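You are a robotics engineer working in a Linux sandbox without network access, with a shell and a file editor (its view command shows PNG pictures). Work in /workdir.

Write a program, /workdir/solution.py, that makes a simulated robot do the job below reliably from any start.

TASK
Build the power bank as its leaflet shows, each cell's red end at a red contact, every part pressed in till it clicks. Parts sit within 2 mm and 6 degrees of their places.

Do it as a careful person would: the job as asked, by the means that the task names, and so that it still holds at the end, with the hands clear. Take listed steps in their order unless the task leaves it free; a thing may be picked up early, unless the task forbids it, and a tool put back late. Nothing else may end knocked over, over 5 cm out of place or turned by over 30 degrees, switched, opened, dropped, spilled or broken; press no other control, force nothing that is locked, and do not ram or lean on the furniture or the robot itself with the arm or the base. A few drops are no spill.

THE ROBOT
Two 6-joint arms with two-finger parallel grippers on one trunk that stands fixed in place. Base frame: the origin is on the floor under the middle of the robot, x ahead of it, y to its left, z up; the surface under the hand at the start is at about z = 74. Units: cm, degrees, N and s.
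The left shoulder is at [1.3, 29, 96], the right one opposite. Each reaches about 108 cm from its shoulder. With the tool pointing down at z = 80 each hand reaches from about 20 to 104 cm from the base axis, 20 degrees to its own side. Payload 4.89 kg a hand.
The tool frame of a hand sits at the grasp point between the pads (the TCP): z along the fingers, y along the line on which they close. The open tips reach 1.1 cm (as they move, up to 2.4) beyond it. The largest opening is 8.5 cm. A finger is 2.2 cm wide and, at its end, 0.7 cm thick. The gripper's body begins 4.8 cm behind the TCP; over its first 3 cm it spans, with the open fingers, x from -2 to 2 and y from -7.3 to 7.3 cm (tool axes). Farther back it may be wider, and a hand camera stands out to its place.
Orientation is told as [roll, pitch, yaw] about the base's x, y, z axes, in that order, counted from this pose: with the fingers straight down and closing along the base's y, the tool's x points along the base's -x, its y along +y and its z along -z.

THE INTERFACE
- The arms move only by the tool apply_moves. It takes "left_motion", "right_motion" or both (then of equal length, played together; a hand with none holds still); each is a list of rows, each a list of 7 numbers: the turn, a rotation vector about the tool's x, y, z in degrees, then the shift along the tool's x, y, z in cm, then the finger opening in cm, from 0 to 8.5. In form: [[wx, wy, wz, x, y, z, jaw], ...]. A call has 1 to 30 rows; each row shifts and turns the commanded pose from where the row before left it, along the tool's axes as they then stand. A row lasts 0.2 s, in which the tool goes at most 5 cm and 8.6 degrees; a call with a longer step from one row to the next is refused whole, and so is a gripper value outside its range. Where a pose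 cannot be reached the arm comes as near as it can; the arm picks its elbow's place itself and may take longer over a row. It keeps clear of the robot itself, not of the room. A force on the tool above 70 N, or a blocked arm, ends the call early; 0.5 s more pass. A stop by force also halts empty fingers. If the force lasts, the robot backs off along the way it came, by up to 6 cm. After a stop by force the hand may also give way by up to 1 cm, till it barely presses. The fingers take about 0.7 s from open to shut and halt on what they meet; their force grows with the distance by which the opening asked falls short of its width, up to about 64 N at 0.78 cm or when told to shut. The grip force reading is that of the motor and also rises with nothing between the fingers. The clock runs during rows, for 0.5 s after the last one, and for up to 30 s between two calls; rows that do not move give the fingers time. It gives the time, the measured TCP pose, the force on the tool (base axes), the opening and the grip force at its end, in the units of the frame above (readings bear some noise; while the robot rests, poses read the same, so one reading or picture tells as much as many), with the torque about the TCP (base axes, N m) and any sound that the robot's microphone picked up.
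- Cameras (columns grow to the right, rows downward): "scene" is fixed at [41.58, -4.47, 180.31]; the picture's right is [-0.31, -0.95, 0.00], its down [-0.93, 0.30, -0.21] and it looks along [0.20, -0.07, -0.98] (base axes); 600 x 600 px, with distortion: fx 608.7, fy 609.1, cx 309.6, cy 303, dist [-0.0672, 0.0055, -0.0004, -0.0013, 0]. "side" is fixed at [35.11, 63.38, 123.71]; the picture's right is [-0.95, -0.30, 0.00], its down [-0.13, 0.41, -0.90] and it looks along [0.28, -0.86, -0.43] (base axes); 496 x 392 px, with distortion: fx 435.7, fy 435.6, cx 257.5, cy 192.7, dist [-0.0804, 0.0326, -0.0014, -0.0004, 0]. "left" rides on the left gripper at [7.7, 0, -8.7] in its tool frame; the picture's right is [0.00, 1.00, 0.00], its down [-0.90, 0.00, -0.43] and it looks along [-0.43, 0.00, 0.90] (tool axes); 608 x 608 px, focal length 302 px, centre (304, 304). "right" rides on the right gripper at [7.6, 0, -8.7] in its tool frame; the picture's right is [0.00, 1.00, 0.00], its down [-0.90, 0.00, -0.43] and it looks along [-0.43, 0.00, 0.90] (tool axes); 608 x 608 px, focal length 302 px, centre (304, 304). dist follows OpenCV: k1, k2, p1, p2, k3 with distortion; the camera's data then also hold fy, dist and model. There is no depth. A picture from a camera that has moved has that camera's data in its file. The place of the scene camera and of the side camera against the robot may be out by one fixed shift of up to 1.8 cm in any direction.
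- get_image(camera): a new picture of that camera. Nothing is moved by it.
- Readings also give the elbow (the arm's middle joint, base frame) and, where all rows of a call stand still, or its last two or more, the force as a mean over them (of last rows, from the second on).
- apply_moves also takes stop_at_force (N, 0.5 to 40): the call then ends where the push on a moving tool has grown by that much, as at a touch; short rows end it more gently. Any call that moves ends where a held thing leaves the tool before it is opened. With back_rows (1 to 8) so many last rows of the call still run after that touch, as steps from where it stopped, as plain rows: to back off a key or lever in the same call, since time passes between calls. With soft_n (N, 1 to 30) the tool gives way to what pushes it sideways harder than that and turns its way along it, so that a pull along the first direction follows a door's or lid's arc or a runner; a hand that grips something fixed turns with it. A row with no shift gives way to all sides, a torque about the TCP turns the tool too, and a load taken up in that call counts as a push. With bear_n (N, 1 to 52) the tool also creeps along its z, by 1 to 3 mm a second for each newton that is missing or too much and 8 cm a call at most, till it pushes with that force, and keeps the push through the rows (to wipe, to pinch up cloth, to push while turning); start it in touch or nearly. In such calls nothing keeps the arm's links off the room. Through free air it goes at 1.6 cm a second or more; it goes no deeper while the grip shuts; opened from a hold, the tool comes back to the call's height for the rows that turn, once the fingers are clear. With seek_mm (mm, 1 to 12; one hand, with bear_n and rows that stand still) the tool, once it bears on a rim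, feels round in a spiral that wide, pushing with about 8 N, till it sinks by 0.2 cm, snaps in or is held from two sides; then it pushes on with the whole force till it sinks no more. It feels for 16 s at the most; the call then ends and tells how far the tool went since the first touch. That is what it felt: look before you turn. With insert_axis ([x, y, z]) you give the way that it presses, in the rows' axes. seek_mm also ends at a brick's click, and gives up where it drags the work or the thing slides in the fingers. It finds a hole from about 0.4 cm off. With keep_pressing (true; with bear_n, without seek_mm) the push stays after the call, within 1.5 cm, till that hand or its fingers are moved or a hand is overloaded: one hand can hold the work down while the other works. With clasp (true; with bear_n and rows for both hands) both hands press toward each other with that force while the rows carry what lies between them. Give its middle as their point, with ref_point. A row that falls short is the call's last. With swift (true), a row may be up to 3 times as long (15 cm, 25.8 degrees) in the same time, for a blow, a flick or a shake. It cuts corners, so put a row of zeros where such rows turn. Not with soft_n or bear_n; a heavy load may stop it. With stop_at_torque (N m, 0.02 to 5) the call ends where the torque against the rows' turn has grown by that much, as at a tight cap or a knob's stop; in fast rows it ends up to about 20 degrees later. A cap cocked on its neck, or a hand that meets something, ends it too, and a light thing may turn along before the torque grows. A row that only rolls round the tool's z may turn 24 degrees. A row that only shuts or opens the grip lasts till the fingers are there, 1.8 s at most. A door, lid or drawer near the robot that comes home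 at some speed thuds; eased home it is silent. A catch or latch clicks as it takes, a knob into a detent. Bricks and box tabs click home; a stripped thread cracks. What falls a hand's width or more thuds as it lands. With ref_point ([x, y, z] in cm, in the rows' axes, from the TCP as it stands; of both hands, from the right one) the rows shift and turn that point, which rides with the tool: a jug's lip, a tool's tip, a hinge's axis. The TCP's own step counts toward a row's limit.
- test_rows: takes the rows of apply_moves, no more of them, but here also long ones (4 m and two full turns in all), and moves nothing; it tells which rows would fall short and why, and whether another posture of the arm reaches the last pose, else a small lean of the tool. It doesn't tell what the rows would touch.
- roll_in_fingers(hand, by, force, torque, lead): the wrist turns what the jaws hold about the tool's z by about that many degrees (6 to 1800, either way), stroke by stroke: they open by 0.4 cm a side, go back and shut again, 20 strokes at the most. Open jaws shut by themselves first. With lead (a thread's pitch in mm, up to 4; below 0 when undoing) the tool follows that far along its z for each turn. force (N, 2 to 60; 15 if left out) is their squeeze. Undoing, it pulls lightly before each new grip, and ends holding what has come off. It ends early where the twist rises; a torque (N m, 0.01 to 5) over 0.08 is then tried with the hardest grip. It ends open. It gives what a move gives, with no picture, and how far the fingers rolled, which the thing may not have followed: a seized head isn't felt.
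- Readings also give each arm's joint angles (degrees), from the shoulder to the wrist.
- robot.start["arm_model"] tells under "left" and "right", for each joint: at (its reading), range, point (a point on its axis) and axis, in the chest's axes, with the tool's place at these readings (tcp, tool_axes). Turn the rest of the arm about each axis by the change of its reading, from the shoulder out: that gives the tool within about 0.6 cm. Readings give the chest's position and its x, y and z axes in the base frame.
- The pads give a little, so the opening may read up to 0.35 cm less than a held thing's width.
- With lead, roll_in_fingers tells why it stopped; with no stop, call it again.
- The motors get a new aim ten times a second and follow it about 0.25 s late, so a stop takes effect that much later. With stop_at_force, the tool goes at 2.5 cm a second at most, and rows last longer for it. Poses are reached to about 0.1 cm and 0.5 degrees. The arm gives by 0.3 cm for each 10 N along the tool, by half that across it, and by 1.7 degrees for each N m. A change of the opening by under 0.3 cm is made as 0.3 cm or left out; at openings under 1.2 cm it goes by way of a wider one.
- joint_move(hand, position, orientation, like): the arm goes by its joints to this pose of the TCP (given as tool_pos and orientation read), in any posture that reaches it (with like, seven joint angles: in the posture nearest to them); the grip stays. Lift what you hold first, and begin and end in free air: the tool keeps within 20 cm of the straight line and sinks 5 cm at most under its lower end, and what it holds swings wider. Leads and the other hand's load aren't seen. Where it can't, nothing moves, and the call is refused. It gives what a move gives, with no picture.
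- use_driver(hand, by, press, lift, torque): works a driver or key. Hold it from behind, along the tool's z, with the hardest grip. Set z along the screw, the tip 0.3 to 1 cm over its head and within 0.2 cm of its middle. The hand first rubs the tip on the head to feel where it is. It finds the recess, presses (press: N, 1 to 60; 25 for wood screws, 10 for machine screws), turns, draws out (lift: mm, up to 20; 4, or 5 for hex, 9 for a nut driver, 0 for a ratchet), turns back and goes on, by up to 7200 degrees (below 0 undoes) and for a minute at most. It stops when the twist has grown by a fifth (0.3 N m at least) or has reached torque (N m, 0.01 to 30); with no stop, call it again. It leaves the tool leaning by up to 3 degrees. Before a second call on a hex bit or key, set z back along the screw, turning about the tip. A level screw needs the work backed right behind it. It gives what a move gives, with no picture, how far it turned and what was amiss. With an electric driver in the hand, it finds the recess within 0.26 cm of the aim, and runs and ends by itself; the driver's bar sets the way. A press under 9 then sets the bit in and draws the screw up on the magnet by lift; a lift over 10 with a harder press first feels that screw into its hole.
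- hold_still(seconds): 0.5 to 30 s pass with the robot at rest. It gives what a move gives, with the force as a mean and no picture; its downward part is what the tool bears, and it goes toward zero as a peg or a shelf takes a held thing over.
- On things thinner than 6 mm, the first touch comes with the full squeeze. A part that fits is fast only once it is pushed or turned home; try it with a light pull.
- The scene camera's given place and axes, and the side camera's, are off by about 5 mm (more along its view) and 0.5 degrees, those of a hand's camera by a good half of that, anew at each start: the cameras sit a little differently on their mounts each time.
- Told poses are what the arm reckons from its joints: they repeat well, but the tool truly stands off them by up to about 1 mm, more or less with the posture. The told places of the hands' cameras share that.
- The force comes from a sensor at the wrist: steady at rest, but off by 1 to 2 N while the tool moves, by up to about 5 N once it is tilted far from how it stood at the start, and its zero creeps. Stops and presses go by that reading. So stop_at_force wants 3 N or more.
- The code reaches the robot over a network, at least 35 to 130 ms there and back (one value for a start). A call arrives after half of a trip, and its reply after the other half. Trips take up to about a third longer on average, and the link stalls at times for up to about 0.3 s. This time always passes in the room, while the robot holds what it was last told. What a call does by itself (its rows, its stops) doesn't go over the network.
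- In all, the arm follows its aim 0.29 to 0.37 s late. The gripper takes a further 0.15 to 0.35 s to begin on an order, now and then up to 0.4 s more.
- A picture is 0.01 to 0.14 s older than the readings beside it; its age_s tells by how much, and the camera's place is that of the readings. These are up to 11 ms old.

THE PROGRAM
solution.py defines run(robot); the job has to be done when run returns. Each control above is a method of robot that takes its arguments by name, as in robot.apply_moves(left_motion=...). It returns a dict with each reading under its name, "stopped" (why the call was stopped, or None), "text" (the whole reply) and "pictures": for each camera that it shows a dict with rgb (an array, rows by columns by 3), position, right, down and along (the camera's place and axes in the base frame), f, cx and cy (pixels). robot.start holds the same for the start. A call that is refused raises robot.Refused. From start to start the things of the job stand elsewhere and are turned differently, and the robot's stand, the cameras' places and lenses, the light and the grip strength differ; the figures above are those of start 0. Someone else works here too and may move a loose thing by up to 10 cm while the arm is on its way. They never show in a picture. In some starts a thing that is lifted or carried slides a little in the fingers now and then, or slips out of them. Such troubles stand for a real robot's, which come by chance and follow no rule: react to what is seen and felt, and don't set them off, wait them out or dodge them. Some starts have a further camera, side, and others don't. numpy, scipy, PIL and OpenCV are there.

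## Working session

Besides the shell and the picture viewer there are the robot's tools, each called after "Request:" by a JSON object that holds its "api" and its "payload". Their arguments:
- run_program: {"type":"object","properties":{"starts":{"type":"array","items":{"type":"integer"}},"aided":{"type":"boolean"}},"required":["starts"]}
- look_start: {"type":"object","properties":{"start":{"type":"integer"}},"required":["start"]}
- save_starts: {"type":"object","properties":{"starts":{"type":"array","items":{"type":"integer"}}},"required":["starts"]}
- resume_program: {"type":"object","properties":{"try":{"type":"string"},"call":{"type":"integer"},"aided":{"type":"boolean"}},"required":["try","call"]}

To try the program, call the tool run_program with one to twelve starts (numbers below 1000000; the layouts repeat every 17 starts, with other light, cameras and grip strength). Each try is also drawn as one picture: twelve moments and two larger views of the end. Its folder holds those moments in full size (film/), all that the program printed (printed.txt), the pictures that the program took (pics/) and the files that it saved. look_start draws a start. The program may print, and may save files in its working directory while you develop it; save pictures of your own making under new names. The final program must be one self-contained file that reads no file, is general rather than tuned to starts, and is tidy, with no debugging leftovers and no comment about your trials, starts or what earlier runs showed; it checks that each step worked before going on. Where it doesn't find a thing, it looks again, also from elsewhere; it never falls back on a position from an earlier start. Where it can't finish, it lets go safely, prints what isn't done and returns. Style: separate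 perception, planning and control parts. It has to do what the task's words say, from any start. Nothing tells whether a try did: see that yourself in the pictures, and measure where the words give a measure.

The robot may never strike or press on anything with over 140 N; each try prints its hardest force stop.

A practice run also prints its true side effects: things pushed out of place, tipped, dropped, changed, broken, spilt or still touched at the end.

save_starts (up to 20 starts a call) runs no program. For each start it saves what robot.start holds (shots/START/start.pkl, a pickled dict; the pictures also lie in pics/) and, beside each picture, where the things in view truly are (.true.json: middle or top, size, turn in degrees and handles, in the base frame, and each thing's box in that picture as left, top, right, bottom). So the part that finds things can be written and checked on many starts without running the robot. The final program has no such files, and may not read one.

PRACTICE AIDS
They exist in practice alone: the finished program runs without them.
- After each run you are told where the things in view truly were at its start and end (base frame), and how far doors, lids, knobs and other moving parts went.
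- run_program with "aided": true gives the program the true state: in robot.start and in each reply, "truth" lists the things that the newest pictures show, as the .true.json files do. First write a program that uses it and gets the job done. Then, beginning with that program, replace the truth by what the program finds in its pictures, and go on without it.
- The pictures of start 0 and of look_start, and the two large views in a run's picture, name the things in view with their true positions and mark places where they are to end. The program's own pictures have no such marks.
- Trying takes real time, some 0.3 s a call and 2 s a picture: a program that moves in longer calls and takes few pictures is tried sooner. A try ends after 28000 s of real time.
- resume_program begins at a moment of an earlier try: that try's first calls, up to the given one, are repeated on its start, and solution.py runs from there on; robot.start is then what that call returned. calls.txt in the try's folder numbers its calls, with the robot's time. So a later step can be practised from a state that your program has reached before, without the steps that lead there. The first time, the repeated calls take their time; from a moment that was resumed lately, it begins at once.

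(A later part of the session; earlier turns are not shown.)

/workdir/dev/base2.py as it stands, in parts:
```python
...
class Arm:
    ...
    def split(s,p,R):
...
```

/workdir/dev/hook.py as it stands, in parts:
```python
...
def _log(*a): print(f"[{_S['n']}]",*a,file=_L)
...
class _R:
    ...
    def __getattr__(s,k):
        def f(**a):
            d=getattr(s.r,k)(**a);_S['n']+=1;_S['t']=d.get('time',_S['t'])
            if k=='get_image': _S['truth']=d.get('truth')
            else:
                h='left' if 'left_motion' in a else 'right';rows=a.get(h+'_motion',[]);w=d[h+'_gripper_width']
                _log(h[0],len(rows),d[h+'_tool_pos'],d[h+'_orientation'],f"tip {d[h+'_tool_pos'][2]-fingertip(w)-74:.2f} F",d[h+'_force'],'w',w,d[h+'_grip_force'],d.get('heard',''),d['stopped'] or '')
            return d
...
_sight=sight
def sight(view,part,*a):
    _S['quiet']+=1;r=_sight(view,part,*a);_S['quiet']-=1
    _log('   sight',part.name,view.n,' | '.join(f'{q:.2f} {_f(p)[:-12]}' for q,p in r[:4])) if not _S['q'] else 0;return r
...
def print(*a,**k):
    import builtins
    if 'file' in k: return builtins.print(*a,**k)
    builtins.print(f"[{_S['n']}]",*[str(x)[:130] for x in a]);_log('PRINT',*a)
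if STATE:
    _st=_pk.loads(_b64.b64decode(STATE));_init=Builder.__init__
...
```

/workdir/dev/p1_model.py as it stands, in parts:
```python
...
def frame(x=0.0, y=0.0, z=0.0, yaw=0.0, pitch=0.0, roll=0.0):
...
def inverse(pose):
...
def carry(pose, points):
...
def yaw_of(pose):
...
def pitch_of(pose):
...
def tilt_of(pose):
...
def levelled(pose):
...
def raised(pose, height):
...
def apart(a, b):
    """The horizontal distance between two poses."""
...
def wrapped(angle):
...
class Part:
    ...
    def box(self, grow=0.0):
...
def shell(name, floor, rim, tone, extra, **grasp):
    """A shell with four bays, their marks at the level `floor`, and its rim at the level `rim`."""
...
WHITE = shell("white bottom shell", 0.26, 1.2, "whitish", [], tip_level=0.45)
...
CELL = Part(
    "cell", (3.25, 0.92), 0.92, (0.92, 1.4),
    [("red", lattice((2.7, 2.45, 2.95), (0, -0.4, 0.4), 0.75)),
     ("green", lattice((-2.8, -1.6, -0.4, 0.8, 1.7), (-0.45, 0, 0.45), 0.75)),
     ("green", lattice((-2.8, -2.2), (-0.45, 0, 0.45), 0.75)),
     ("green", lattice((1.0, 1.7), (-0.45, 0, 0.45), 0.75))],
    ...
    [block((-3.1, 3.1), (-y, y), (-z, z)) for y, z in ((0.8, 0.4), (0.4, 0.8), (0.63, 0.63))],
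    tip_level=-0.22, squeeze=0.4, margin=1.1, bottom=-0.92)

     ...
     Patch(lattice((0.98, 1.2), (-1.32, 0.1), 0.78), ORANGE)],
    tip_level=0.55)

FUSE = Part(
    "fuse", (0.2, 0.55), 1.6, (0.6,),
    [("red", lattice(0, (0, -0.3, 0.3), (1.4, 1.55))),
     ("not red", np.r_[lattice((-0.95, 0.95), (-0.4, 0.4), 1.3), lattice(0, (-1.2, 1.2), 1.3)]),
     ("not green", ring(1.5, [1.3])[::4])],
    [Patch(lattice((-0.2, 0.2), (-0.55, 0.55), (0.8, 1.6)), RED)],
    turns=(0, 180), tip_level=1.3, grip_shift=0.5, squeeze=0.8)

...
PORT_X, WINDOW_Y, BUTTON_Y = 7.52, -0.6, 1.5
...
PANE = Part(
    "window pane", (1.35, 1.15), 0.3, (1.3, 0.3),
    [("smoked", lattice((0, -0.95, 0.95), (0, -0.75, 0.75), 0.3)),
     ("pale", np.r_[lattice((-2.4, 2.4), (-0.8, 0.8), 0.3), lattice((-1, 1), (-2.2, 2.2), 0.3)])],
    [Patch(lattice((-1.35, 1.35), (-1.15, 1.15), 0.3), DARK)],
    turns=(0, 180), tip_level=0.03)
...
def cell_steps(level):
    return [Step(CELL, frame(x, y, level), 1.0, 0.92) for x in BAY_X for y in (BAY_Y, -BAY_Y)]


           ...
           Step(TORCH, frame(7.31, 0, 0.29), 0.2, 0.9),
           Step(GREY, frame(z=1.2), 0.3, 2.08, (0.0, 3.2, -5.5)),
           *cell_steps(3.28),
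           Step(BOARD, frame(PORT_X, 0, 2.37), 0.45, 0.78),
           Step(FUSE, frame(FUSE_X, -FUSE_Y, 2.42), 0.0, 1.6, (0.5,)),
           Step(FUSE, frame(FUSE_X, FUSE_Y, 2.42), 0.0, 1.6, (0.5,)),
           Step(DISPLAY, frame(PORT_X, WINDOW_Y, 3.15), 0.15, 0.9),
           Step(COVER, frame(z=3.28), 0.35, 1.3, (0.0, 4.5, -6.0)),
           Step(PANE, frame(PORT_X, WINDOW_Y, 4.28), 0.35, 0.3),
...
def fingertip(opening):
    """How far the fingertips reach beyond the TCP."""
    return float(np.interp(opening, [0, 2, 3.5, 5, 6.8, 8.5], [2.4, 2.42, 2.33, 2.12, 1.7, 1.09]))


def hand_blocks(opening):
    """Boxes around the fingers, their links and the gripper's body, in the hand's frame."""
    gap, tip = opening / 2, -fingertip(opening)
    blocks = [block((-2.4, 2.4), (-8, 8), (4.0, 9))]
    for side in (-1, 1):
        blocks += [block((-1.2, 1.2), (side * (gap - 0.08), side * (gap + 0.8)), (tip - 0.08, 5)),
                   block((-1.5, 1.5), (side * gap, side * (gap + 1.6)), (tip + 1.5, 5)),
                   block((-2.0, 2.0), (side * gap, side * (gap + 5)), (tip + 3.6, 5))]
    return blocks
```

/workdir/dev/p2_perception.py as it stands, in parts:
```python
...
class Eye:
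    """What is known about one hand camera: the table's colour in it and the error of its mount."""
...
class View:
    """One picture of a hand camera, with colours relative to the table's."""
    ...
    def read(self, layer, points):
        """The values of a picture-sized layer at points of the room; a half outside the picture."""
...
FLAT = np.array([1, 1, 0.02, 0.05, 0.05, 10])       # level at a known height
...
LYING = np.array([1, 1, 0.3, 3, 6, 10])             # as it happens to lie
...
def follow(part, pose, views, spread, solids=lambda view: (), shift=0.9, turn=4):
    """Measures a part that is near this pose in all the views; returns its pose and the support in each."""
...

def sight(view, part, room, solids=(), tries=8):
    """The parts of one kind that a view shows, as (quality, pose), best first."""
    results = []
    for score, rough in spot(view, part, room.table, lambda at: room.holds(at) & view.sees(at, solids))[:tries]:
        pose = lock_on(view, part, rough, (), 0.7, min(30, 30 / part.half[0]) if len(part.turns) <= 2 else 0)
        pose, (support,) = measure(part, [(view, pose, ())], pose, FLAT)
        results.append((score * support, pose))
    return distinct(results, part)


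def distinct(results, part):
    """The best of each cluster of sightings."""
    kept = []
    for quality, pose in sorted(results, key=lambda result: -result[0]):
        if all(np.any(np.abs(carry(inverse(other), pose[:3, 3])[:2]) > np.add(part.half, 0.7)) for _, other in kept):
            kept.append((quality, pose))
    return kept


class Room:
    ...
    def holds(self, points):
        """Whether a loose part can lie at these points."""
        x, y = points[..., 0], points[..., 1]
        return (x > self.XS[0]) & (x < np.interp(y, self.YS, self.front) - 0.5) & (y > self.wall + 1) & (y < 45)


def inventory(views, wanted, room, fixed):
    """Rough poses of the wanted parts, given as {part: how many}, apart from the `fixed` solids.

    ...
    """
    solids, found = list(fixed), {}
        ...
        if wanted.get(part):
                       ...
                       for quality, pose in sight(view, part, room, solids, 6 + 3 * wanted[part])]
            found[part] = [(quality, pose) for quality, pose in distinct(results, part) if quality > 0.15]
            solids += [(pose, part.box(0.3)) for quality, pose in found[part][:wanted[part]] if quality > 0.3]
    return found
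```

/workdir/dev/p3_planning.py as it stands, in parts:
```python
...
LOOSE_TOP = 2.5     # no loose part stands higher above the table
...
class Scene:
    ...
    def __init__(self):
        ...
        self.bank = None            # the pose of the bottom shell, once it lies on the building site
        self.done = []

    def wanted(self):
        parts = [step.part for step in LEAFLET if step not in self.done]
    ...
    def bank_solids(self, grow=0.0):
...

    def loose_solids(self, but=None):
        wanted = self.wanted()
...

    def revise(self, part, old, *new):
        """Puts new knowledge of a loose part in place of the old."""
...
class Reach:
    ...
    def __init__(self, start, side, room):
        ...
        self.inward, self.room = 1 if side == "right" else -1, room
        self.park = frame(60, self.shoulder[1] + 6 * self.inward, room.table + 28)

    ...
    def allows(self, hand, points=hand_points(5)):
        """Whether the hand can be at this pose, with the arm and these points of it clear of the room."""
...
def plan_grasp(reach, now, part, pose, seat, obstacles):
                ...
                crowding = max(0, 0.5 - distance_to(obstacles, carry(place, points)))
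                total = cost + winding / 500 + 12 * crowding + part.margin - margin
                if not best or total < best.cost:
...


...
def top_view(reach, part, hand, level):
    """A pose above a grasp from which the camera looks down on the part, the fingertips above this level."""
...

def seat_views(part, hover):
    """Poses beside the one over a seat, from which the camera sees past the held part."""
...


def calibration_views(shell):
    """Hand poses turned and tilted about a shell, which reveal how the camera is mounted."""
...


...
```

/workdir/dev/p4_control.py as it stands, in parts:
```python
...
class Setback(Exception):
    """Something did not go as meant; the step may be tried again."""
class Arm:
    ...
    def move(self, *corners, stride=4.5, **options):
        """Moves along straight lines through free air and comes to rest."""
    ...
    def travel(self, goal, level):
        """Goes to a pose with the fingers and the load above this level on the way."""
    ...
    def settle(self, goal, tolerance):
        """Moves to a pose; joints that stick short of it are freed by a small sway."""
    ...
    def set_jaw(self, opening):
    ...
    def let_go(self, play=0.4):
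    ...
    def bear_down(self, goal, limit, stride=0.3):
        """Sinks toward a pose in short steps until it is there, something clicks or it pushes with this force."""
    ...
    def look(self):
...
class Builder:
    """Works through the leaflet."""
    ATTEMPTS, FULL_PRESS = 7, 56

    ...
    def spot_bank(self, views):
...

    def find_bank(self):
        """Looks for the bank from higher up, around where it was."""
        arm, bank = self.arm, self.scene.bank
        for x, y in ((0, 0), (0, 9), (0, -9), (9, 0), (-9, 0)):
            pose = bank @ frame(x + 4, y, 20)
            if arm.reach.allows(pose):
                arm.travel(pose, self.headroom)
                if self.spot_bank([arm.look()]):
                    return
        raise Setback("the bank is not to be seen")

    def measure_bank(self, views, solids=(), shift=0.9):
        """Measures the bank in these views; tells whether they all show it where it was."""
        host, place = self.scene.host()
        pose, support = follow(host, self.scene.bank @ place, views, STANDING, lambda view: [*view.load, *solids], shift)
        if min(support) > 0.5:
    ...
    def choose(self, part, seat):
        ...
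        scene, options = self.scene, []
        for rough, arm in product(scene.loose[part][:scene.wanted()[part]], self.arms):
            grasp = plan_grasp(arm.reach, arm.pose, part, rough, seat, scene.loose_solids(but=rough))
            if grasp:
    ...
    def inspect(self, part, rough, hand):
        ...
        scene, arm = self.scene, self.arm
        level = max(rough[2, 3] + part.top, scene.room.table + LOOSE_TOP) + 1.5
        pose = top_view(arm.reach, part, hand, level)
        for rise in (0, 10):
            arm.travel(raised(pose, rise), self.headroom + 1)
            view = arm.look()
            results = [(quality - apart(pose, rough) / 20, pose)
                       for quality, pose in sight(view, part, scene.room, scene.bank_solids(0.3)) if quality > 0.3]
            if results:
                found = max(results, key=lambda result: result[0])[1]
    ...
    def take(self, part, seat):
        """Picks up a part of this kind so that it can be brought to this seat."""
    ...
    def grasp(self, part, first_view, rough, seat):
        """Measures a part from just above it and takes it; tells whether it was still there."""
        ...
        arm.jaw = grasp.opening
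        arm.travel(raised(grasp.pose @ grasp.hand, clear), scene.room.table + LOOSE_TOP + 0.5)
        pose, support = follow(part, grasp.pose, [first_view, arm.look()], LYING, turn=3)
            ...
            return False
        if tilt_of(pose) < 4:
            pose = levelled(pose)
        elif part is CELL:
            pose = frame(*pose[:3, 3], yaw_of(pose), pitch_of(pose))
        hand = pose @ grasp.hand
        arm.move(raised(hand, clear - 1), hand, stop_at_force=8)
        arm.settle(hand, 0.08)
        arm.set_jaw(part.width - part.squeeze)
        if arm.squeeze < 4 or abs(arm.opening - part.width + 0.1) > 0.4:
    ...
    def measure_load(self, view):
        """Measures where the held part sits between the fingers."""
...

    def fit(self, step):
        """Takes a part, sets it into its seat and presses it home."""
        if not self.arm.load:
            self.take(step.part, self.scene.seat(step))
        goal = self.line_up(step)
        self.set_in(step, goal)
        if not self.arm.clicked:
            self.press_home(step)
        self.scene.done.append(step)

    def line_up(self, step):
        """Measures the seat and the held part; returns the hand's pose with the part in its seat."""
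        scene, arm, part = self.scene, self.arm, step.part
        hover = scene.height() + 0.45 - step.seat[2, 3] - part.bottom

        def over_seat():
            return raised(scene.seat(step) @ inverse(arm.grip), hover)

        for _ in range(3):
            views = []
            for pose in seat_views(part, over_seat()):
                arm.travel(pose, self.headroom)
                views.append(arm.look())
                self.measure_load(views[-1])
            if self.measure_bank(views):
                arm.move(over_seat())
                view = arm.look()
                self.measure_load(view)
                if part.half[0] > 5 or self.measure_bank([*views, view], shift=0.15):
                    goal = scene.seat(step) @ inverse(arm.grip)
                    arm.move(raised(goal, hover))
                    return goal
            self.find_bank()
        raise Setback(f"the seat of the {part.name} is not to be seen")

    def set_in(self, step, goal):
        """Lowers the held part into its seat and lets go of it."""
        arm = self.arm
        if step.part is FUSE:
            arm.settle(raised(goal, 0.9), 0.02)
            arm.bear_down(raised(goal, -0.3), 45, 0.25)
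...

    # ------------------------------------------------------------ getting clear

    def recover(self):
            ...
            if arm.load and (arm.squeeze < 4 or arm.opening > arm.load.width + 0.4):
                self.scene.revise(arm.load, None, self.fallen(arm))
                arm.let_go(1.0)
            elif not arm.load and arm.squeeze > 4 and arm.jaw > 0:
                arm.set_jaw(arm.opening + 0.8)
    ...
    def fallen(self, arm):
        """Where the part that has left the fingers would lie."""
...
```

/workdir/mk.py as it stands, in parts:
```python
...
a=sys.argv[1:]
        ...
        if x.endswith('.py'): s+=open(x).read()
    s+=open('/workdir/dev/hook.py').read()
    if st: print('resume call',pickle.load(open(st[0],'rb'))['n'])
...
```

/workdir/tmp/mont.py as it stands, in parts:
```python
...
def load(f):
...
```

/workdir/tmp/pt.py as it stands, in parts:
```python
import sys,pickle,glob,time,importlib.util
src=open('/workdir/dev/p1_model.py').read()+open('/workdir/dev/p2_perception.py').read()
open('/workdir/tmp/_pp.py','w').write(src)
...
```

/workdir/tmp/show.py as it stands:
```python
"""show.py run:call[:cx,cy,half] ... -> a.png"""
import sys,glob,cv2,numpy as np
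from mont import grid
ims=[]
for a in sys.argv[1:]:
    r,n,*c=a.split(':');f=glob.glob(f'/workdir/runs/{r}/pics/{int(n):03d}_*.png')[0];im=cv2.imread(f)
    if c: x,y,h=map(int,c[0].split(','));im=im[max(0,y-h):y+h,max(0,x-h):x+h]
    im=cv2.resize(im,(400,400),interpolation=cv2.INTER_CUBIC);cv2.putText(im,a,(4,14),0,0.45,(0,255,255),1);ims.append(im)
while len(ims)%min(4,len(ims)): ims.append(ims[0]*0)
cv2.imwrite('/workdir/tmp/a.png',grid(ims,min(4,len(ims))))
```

```bash
cd /workdir
python3 - <<'E'
s=open('dev/p1_model.py').read()
s=s.replace("[2.4, 2.42, 2.33, 2.12, 1.7, 1.09]","[2.33, 2.35, 2.26, 2.05, 1.63, 1.02]")
s=s.replace("tip_level=-0.22, squeeze=0.4","tip_level=-0.28, squeeze=0.4")
s=s.replace("    tip_level=0.55)","    tip_level=0.42)")
s=s.replace("tip_level=1.3, grip_shift=0.5","tip_level=1.22, grip_shift=0.65")
s=s.replace("frame(x, y, level), 1.0, 0.92)","frame(x, y, level), 1.1, 0.92)")
s=s.replace("frame(PORT_X, 0, 2.37), 0.45, 0.78)","frame(PORT_X, 0, 2.37), 0.55, 0.78)")
s=s.replace("0.0, 1.6, (0.5,))","0.0, 1.6, (0.65,))")
s=s.replace("(0.0, 3.2, -5.5))","(1.0, 3.2, -5.5, 0.0))").replace("(0.0, 4.5, -6.0))","(0.0, 4.5, -6.0, 2.0))")
s=s.replace("tip = opening / 2, -fingertip(opening)","tip = opening / 2, -fingertip(opening) - 0.07")
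open('dev/p1_model.py','w').write(s)

s=open('dev/p2_perception.py').read()
s=s.replace('''def sight(view''','''def at_rest(part, pose, table):
    """A measured pose without the small errors of height and tilt that the part's way of lying rules out."""
    height = pose[2, 3] - table
    if part is CELL:
        pose = frame(*pose[:3, 3], yaw_of(pose), pitch_of(pose))
    if tilt_of(pose) > 4:
        return pose
    rest = min(part.rests, key=lambda rest: abs(rest - height))
    near = -0.1 < height - rest < 0.3 if part is CELL else abs(height - rest) < 0.2 + 0.04 * part.half[0]
    return raised(levelled(pose), (rest - height) * near)


def sight(view''')
s=s.replace("(x < np.interp(y, self.YS, self.front) - 0.5) & (y > self.wall + 1) & (y < 45)","(x < np.interp(y, self.YS, self.front) - 0.5) & (y > self.wall + 1) & (y < 45)")
open('dev/p2_perception.py','w').write(s)

s=open('dev/p3_planning.py').read()
s=s.replace("self.park = frame(60, self.shoulder[1] + 6 * self.inward, room.table + 28)","self.park = frame(74, self.shoulder[1] + 4 * self.inward, room.table + 36)")
s=s.replace('''    def loose_solids(self, but=None):''','''    def built_solids(self):
        """The walls of the topmost shell and what is seated in it."""
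        if self.bank is None:
            return []
        host, place = self.host()
        inside = [(self.seat(step), step.part.box()) for step in self.done if step.part is not CELL and step.part.half[0] < 5]
        return [(self.bank @ place, wall) for wall in host.walls or [host.box()]] + inside

    def on_bank(self, pose, margin=0.3):
        return self.bank is not None and np.all(np.abs((inverse(self.bank) @ pose)[:2, 3]) < np.add(WHITE.half, margin))

    def sightings(self, view, part):
        """The loose parts of a kind that a view shows, on the table or on the bank, as (quality, pose)."""
        results = sight(view, part, self.room, self.bank_solids(0.3))
        if self.bank is not None and part in self.strayed:
            levels = np.arange(self.height(), self.height() - 2.3, -0.75) - part.bottom
            seats = [self.seat(step) for step in self.done if step.part is part]
            results += [(quality, pose) for quality, pose in sight(view, replace(part, rests=levels), self.room, tries=24, cluster=0.6)
                        if self.on_bank(pose, 1.5) and all(apart(pose, seat) > 0.6 for seat in seats)]
        return [(quality, pose) for quality, pose in results if quality > 0.3]

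    def obstacles(self, but):
        return self.loose_solids(but) + self.built_solids()

    def loose_solids(self, but=None):''')
s=s.replace('''        self.done = []
''','''        self.done = []
        self.strayed = set()        # the kinds of which a part has left the fingers out of place
''')
s=s.replace('''                total = cost + winding / 500 + 12 * crowding + part.margin - margin''','''                crossing = max(0, reach.inward * place[1, 3] - 12)
                total = cost + winding / 500 + 12 * crowding + crossing / 4 + part.margin - margin''')
old=s[s.index("def seat_views"):s.index("def calibration_views")]
s=s.replace(old,'''def side_views(hover):
    """Poses on both sides of the one over a seat, from which the camera sees past a held shell."""
    return [frame(*(side * levelled(hover)[:3, 1])) @ hover for side in (-7.5, 7.5)]


''')
open('dev/p3_planning.py','w').write(s)

s=open('dev/p2_perception.py').read()
s=s.replace("def sight(view, part, room, solids=(), tries=8):","def sight(view, part, room, solids=(), tries=8, cluster=None):")
s=s.replace("    return distinct(results, part)\n","    return distinct(results, np.add(part.half, 0.7) if cluster is None else cluster)\n")
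s=s.replace("def distinct(results, part):","def distinct(results, cluster):").replace("[:2]) > np.add(part.half, 0.7)) for","[:2]) > cluster) for")
s=s.replace("in distinct(results, part) if quality > 0.15]","in distinct(results, np.add(part.half, 0.7)) if quality > 0.15]")
open('dev/p2_perception.py','w').write(s)

s=open('dev/p4_control.py').read()
s=s.replace("ATTEMPTS, FULL_PRESS = 7, 56","ATTEMPTS, FULL_PRESS = 8, 50")
s=s.replace("scene.loose_solids(but=rough)","scene.obstacles(but=rough)")
old=s[s.index("    def find_bank"):s.index("    def measure_bank")]
s=s.replace(old,'''    def find_bank(self):
        """Looks for the bank around where it was; from higher up if the hand is empty."""
        arm, bank = self.arm, self.scene.bank
        for x, y in ((3, 0), (3, 8), (3, -8), (12, 6), (-6, -6)):
            if arm.load:
                pose = frame(*carry(bank, (x, y, 0))[:2], arm.pose[2, 3]) @ frame(*-arm.pose[:3, 3]) @ arm.pose
            else:
                pose = bank @ frame(x, y, 20)
            if arm.reach.allows(pose):
                arm.travel(pose, self.headroom)
                if self.spot_bank([arm.look()]):
                    return
        raise Setback("the bank is not to be seen")

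''')
s=s.replace('''            results = [(quality - apart(pose, rough) / 20, pose)
                       for quality, pose in sight(view, part, scene.room, scene.bank_solids(0.3)) if quality > 0.3]
''','''            results = [(quality - apart(found, rough) / 20, found) for quality, found in scene.sightings(view, part)]
''')
s=s.replace('''        if tilt_of(pose) < 4:
            pose = levelled(pose)
        elif part is CELL:
            pose = frame(*pose[:3, 3], yaw_of(pose), pitch_of(pose))
        hand = pose @ grasp.hand
        arm.move(raised(hand, clear - 1), hand, stop_at_force=8)
        arm.settle(hand, 0.08)
''','''        pose = at_rest(part, pose, scene.room.table)
        hand = pose @ grasp.hand
        arm.move(raised(hand, clear - 1), hand, stop_at_force=8)
''')
s=s.replace("arm.travel(raised(grasp.pose @ grasp.hand, clear), scene.room.table + LOOSE_TOP + 0.5)","arm.travel(raised(grasp.pose @ grasp.hand, clear), self.headroom)")
s=s.replace("level = max(rough[2, 3] + part.top, scene.room.table + LOOSE_TOP) + 1.5\n","level = max(rough[2, 3] + part.top, scene.room.table + LOOSE_TOP) + 1.5\n        if scene.on_bank(rough, 11):\n            level = max(level, self.headroom + 0.5)\n")
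s=s.replace("raised(grasp.pose @ grasp.hand, clear), self.headroom)","raised(grasp.pose @ grasp.hand, clear), arm.pose[2, 3] - 3)")
old=s[s.index("    def fit(self, step)"):s.index("    # ------------------------------------------------------------ getting clear")]
new='''    def fit(self, step):
        """Takes a part, sets it into its seat, presses it home and checks it."""
        if not self.arm.load:
            self.take(step.part, self.scene.seat(step))
        self.set_in(step, self.line_up(step))
        self.scene.strayed.add(step.part)
        if not self.arm.clicked:
            self.press_home(step)
        self.check_seated(step)
        self.scene.strayed.discard(step.part)

    def line_up(self, step):
        """Measures the seat and the held part; returns the hand's pose with the part in its seat."""
        scene, arm, part = self.scene, self.arm, step.part
        hover = scene.height() + 0.45 - step.seat[2, 3] - part.bottom
        for _ in range(5):
            over = raised(scene.seat(step) @ inverse(arm.grip), hover)
            views = []
            for pose in sorted(side_views(over), key=lambda pose: apart(pose, arm.pose)) if part.half[0] > 5 else [over]:
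                arm.travel(pose, self.headroom - 0.25)
                views.append(arm.look())
                self.measure_load(views[-1])
            if self.measure_bank(views):
                goal = scene.seat(step) @ inverse(arm.grip)
                if apart(goal, over) < 0.5:
                    arm.move(raised(goal, hover))
                    return goal
            elif not self.spot_bank(views):
                self.find_bank()
        raise Setback(f"the seat of the {part.name} is not to be seen")

    def set_in(self, step, goal):
        """Lowers the held part into its seat and lets go of it."""
        arm = self.arm
        if step.part is FUSE:
            arm.move(raised(goal, 1.0))
            view = arm.look()
            self.measure_load(view)
            self.measure_bank([view], shift=0.15)
            goal = self.scene.seat(step) @ inverse(arm.grip)
            arm.settle(raised(goal, 0.85), 0.02)
            arm.bear_down(raised(goal, -0.1), 38, 0.25)
        else:
            release = raised(goal, step.release)
            arm.settle(raised(release, 0.45), 0.05)
            if arm.bear_down(release, 5, 0.25) > 0.3:
                arm.move(raised(release, 1.5))
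                raise Setback(f"the {step.part.name} does not enter its seat")
        arm.let_go()
        arm.move(raised(goal, step.release + 2.5), stride=1.0)

    def press_home(self, step):
        """Checks how the part lies in its seat and presses it with the shut fingers till it clicks."""
        scene, arm, part = self.scene, self.arm, step.part
        for spot_x in step.spots * (1 if len(step.spots) > 1 else 2):
            view = arm.look()
            pose, (support,) = follow(part, raised(scene.seat(step), 0.5 * step.release), [view], LYING / 3)
            if part.half[0] < 5:
                self.measure_bank([view], [(pose, part.box(0.1))], 0.5)
            if part is not PANE and (support < 0.35 or apart(pose, scene.seat(step)) > 0.45):
                break
            tips = scene.seat(step) @ frame(spot_x, 0, step.face + fingertip(0))
            tips = min((tips, tips @ frame(yaw=180)), key=lambda hand: abs(wrapped(yaw_of(hand) - yaw_of(arm.pose))))
            arm.jaw = 0
            arm.move(raised(tips, 2.5), raised(tips, 2.5))
            arm.set_jaw(0)
            arm.move(raised(tips, 0.6 * step.release + 0.15))
            height = arm.bear_down(raised(tips, -0.5), self.FULL_PRESS) - 0.5
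            arm.move(raised(tips, 2.5), stride=1.5)
            if arm.clicked and height < 0.2:
                return
            arm.set_jaw(part.width + 0.5)
        scene.revise(part, None, pose)
        raise Setback(f"the {part.name} has not clicked in")

    def check_seated(self, step):
        """Looks down on a part that has clicked and on the bank, which the press may have shifted."""
        scene, arm, part = self.scene, self.arm, step.part
        seat = scene.seat(step)
        hand = min((seat, seat @ frame(yaw=180)), key=lambda hand: abs(wrapped(yaw_of(hand) - yaw_of(arm.pose))))
        scene.done.append(step)
        arm.jaw = 3
        arm.travel(top_view(arm.reach, part, hand, self.headroom + 0.5), self.headroom)
        view = arm.look()
        if self.measure_bank([view]) and part is not PANE:
            pose, _ = follow(part, scene.seat(step), [view], FLAT, shift=0.4)
            if apart(pose, scene.seat(step)) > 0.2:
                print(f"The {part.name} has clicked but seems {10 * apart(pose, scene.seat(step)):.0f} mm off its place.")

'''
s=s.replace(old,new)
s=s.replace('''                self.scene.revise(arm.load, None, self.fallen(arm))
''','''                self.scene.revise(arm.load, None, self.fallen(arm))
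                self.scene.strayed.add(arm.load)
''')
s=s.replace('''        for rough, arm in product(scene.loose[part][:scene.wanted()[part]], self.arms):''','''        for rough, arm in product(scene.loose[part][:1 if part in scene.strayed else scene.wanted()[part]], self.arms):''')
open('dev/p4_control.py','w').write(s)
s=open('dev/hook.py').read()
s=s.replace("def sight(view,part,*a):","def sight(view,part,*a,**k):").replace("_sight(view,part,*a)","_sight(view,part,*a,**k)")
s=s.replace("d.get('heard',''),d['stopped'] or '')","d.get('heard',''),d['stopped'] or '',*[x for x in d['text'].split('\\n') if 'short' in x or 'reach' in x][:1])")
s=s.replace("""    builtins.print(f"[{_S['n']}]",*[str(x)[:130] for x in a]);_log('PRINT',*a)""","""    _log('PRINT',*a)
    if not str(a[0]).startswith('Setback'): builtins.print(f"[{_S['n']}]",*[str(x)[:100] for x in a])""")
open('dev/hook.py','w').write(s)
E
cat > tmp/lv.py <<'E'
from pt import *
import json,os,re
_M={}
def pic(run,n):
    d=f'/workdir/runs/{run}'
    if run not in _M:
        P=sorted((int(os.path.basename(f).split('_')[0]),f) for f in glob.glob(d+'/pics/*.png'));P=[f for k,f in P if k]
        N=sorted(int(os.path.basename(f)[1:-4]) for f in glob.glob(d+'/v*.pkl'));_M[run]=dict(zip(N[::-1],P[::-1]))
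    return _M[run][n]
def LV(run,n):
    f=pic(run,n);m=pickle.load(open(f'/workdir/runs/{run}/v{n}.pkl','rb'));p=json.load(open(f[:-3]+'json'));p['rgb']=cv2.imread(f)[...,::-1]
    e=Eye();e.white=m['white'];e.correction=m['corr'];v=View(p,e,m['hand'],m['opening'],74);v.truth=m['truth'];v.load=[];v.m=m;v.n=n;return v
E
sed -i 's#^import sys,glob,cv2,numpy as np#from lv import *#; s#f=glob.glob(f./workdir/runs/{r}/pics/{int(n):03d}_\*.png.)\[0\]#f=pic(r,int(n))#' tmp/show.py
cd tmp; python3 show.py 016_start3:660:304,200,130 016_start3:662:304,200,100 016_start3:90 016_start3:263; cd ..; python3 mk.py dev
```

```text
(no output)
```

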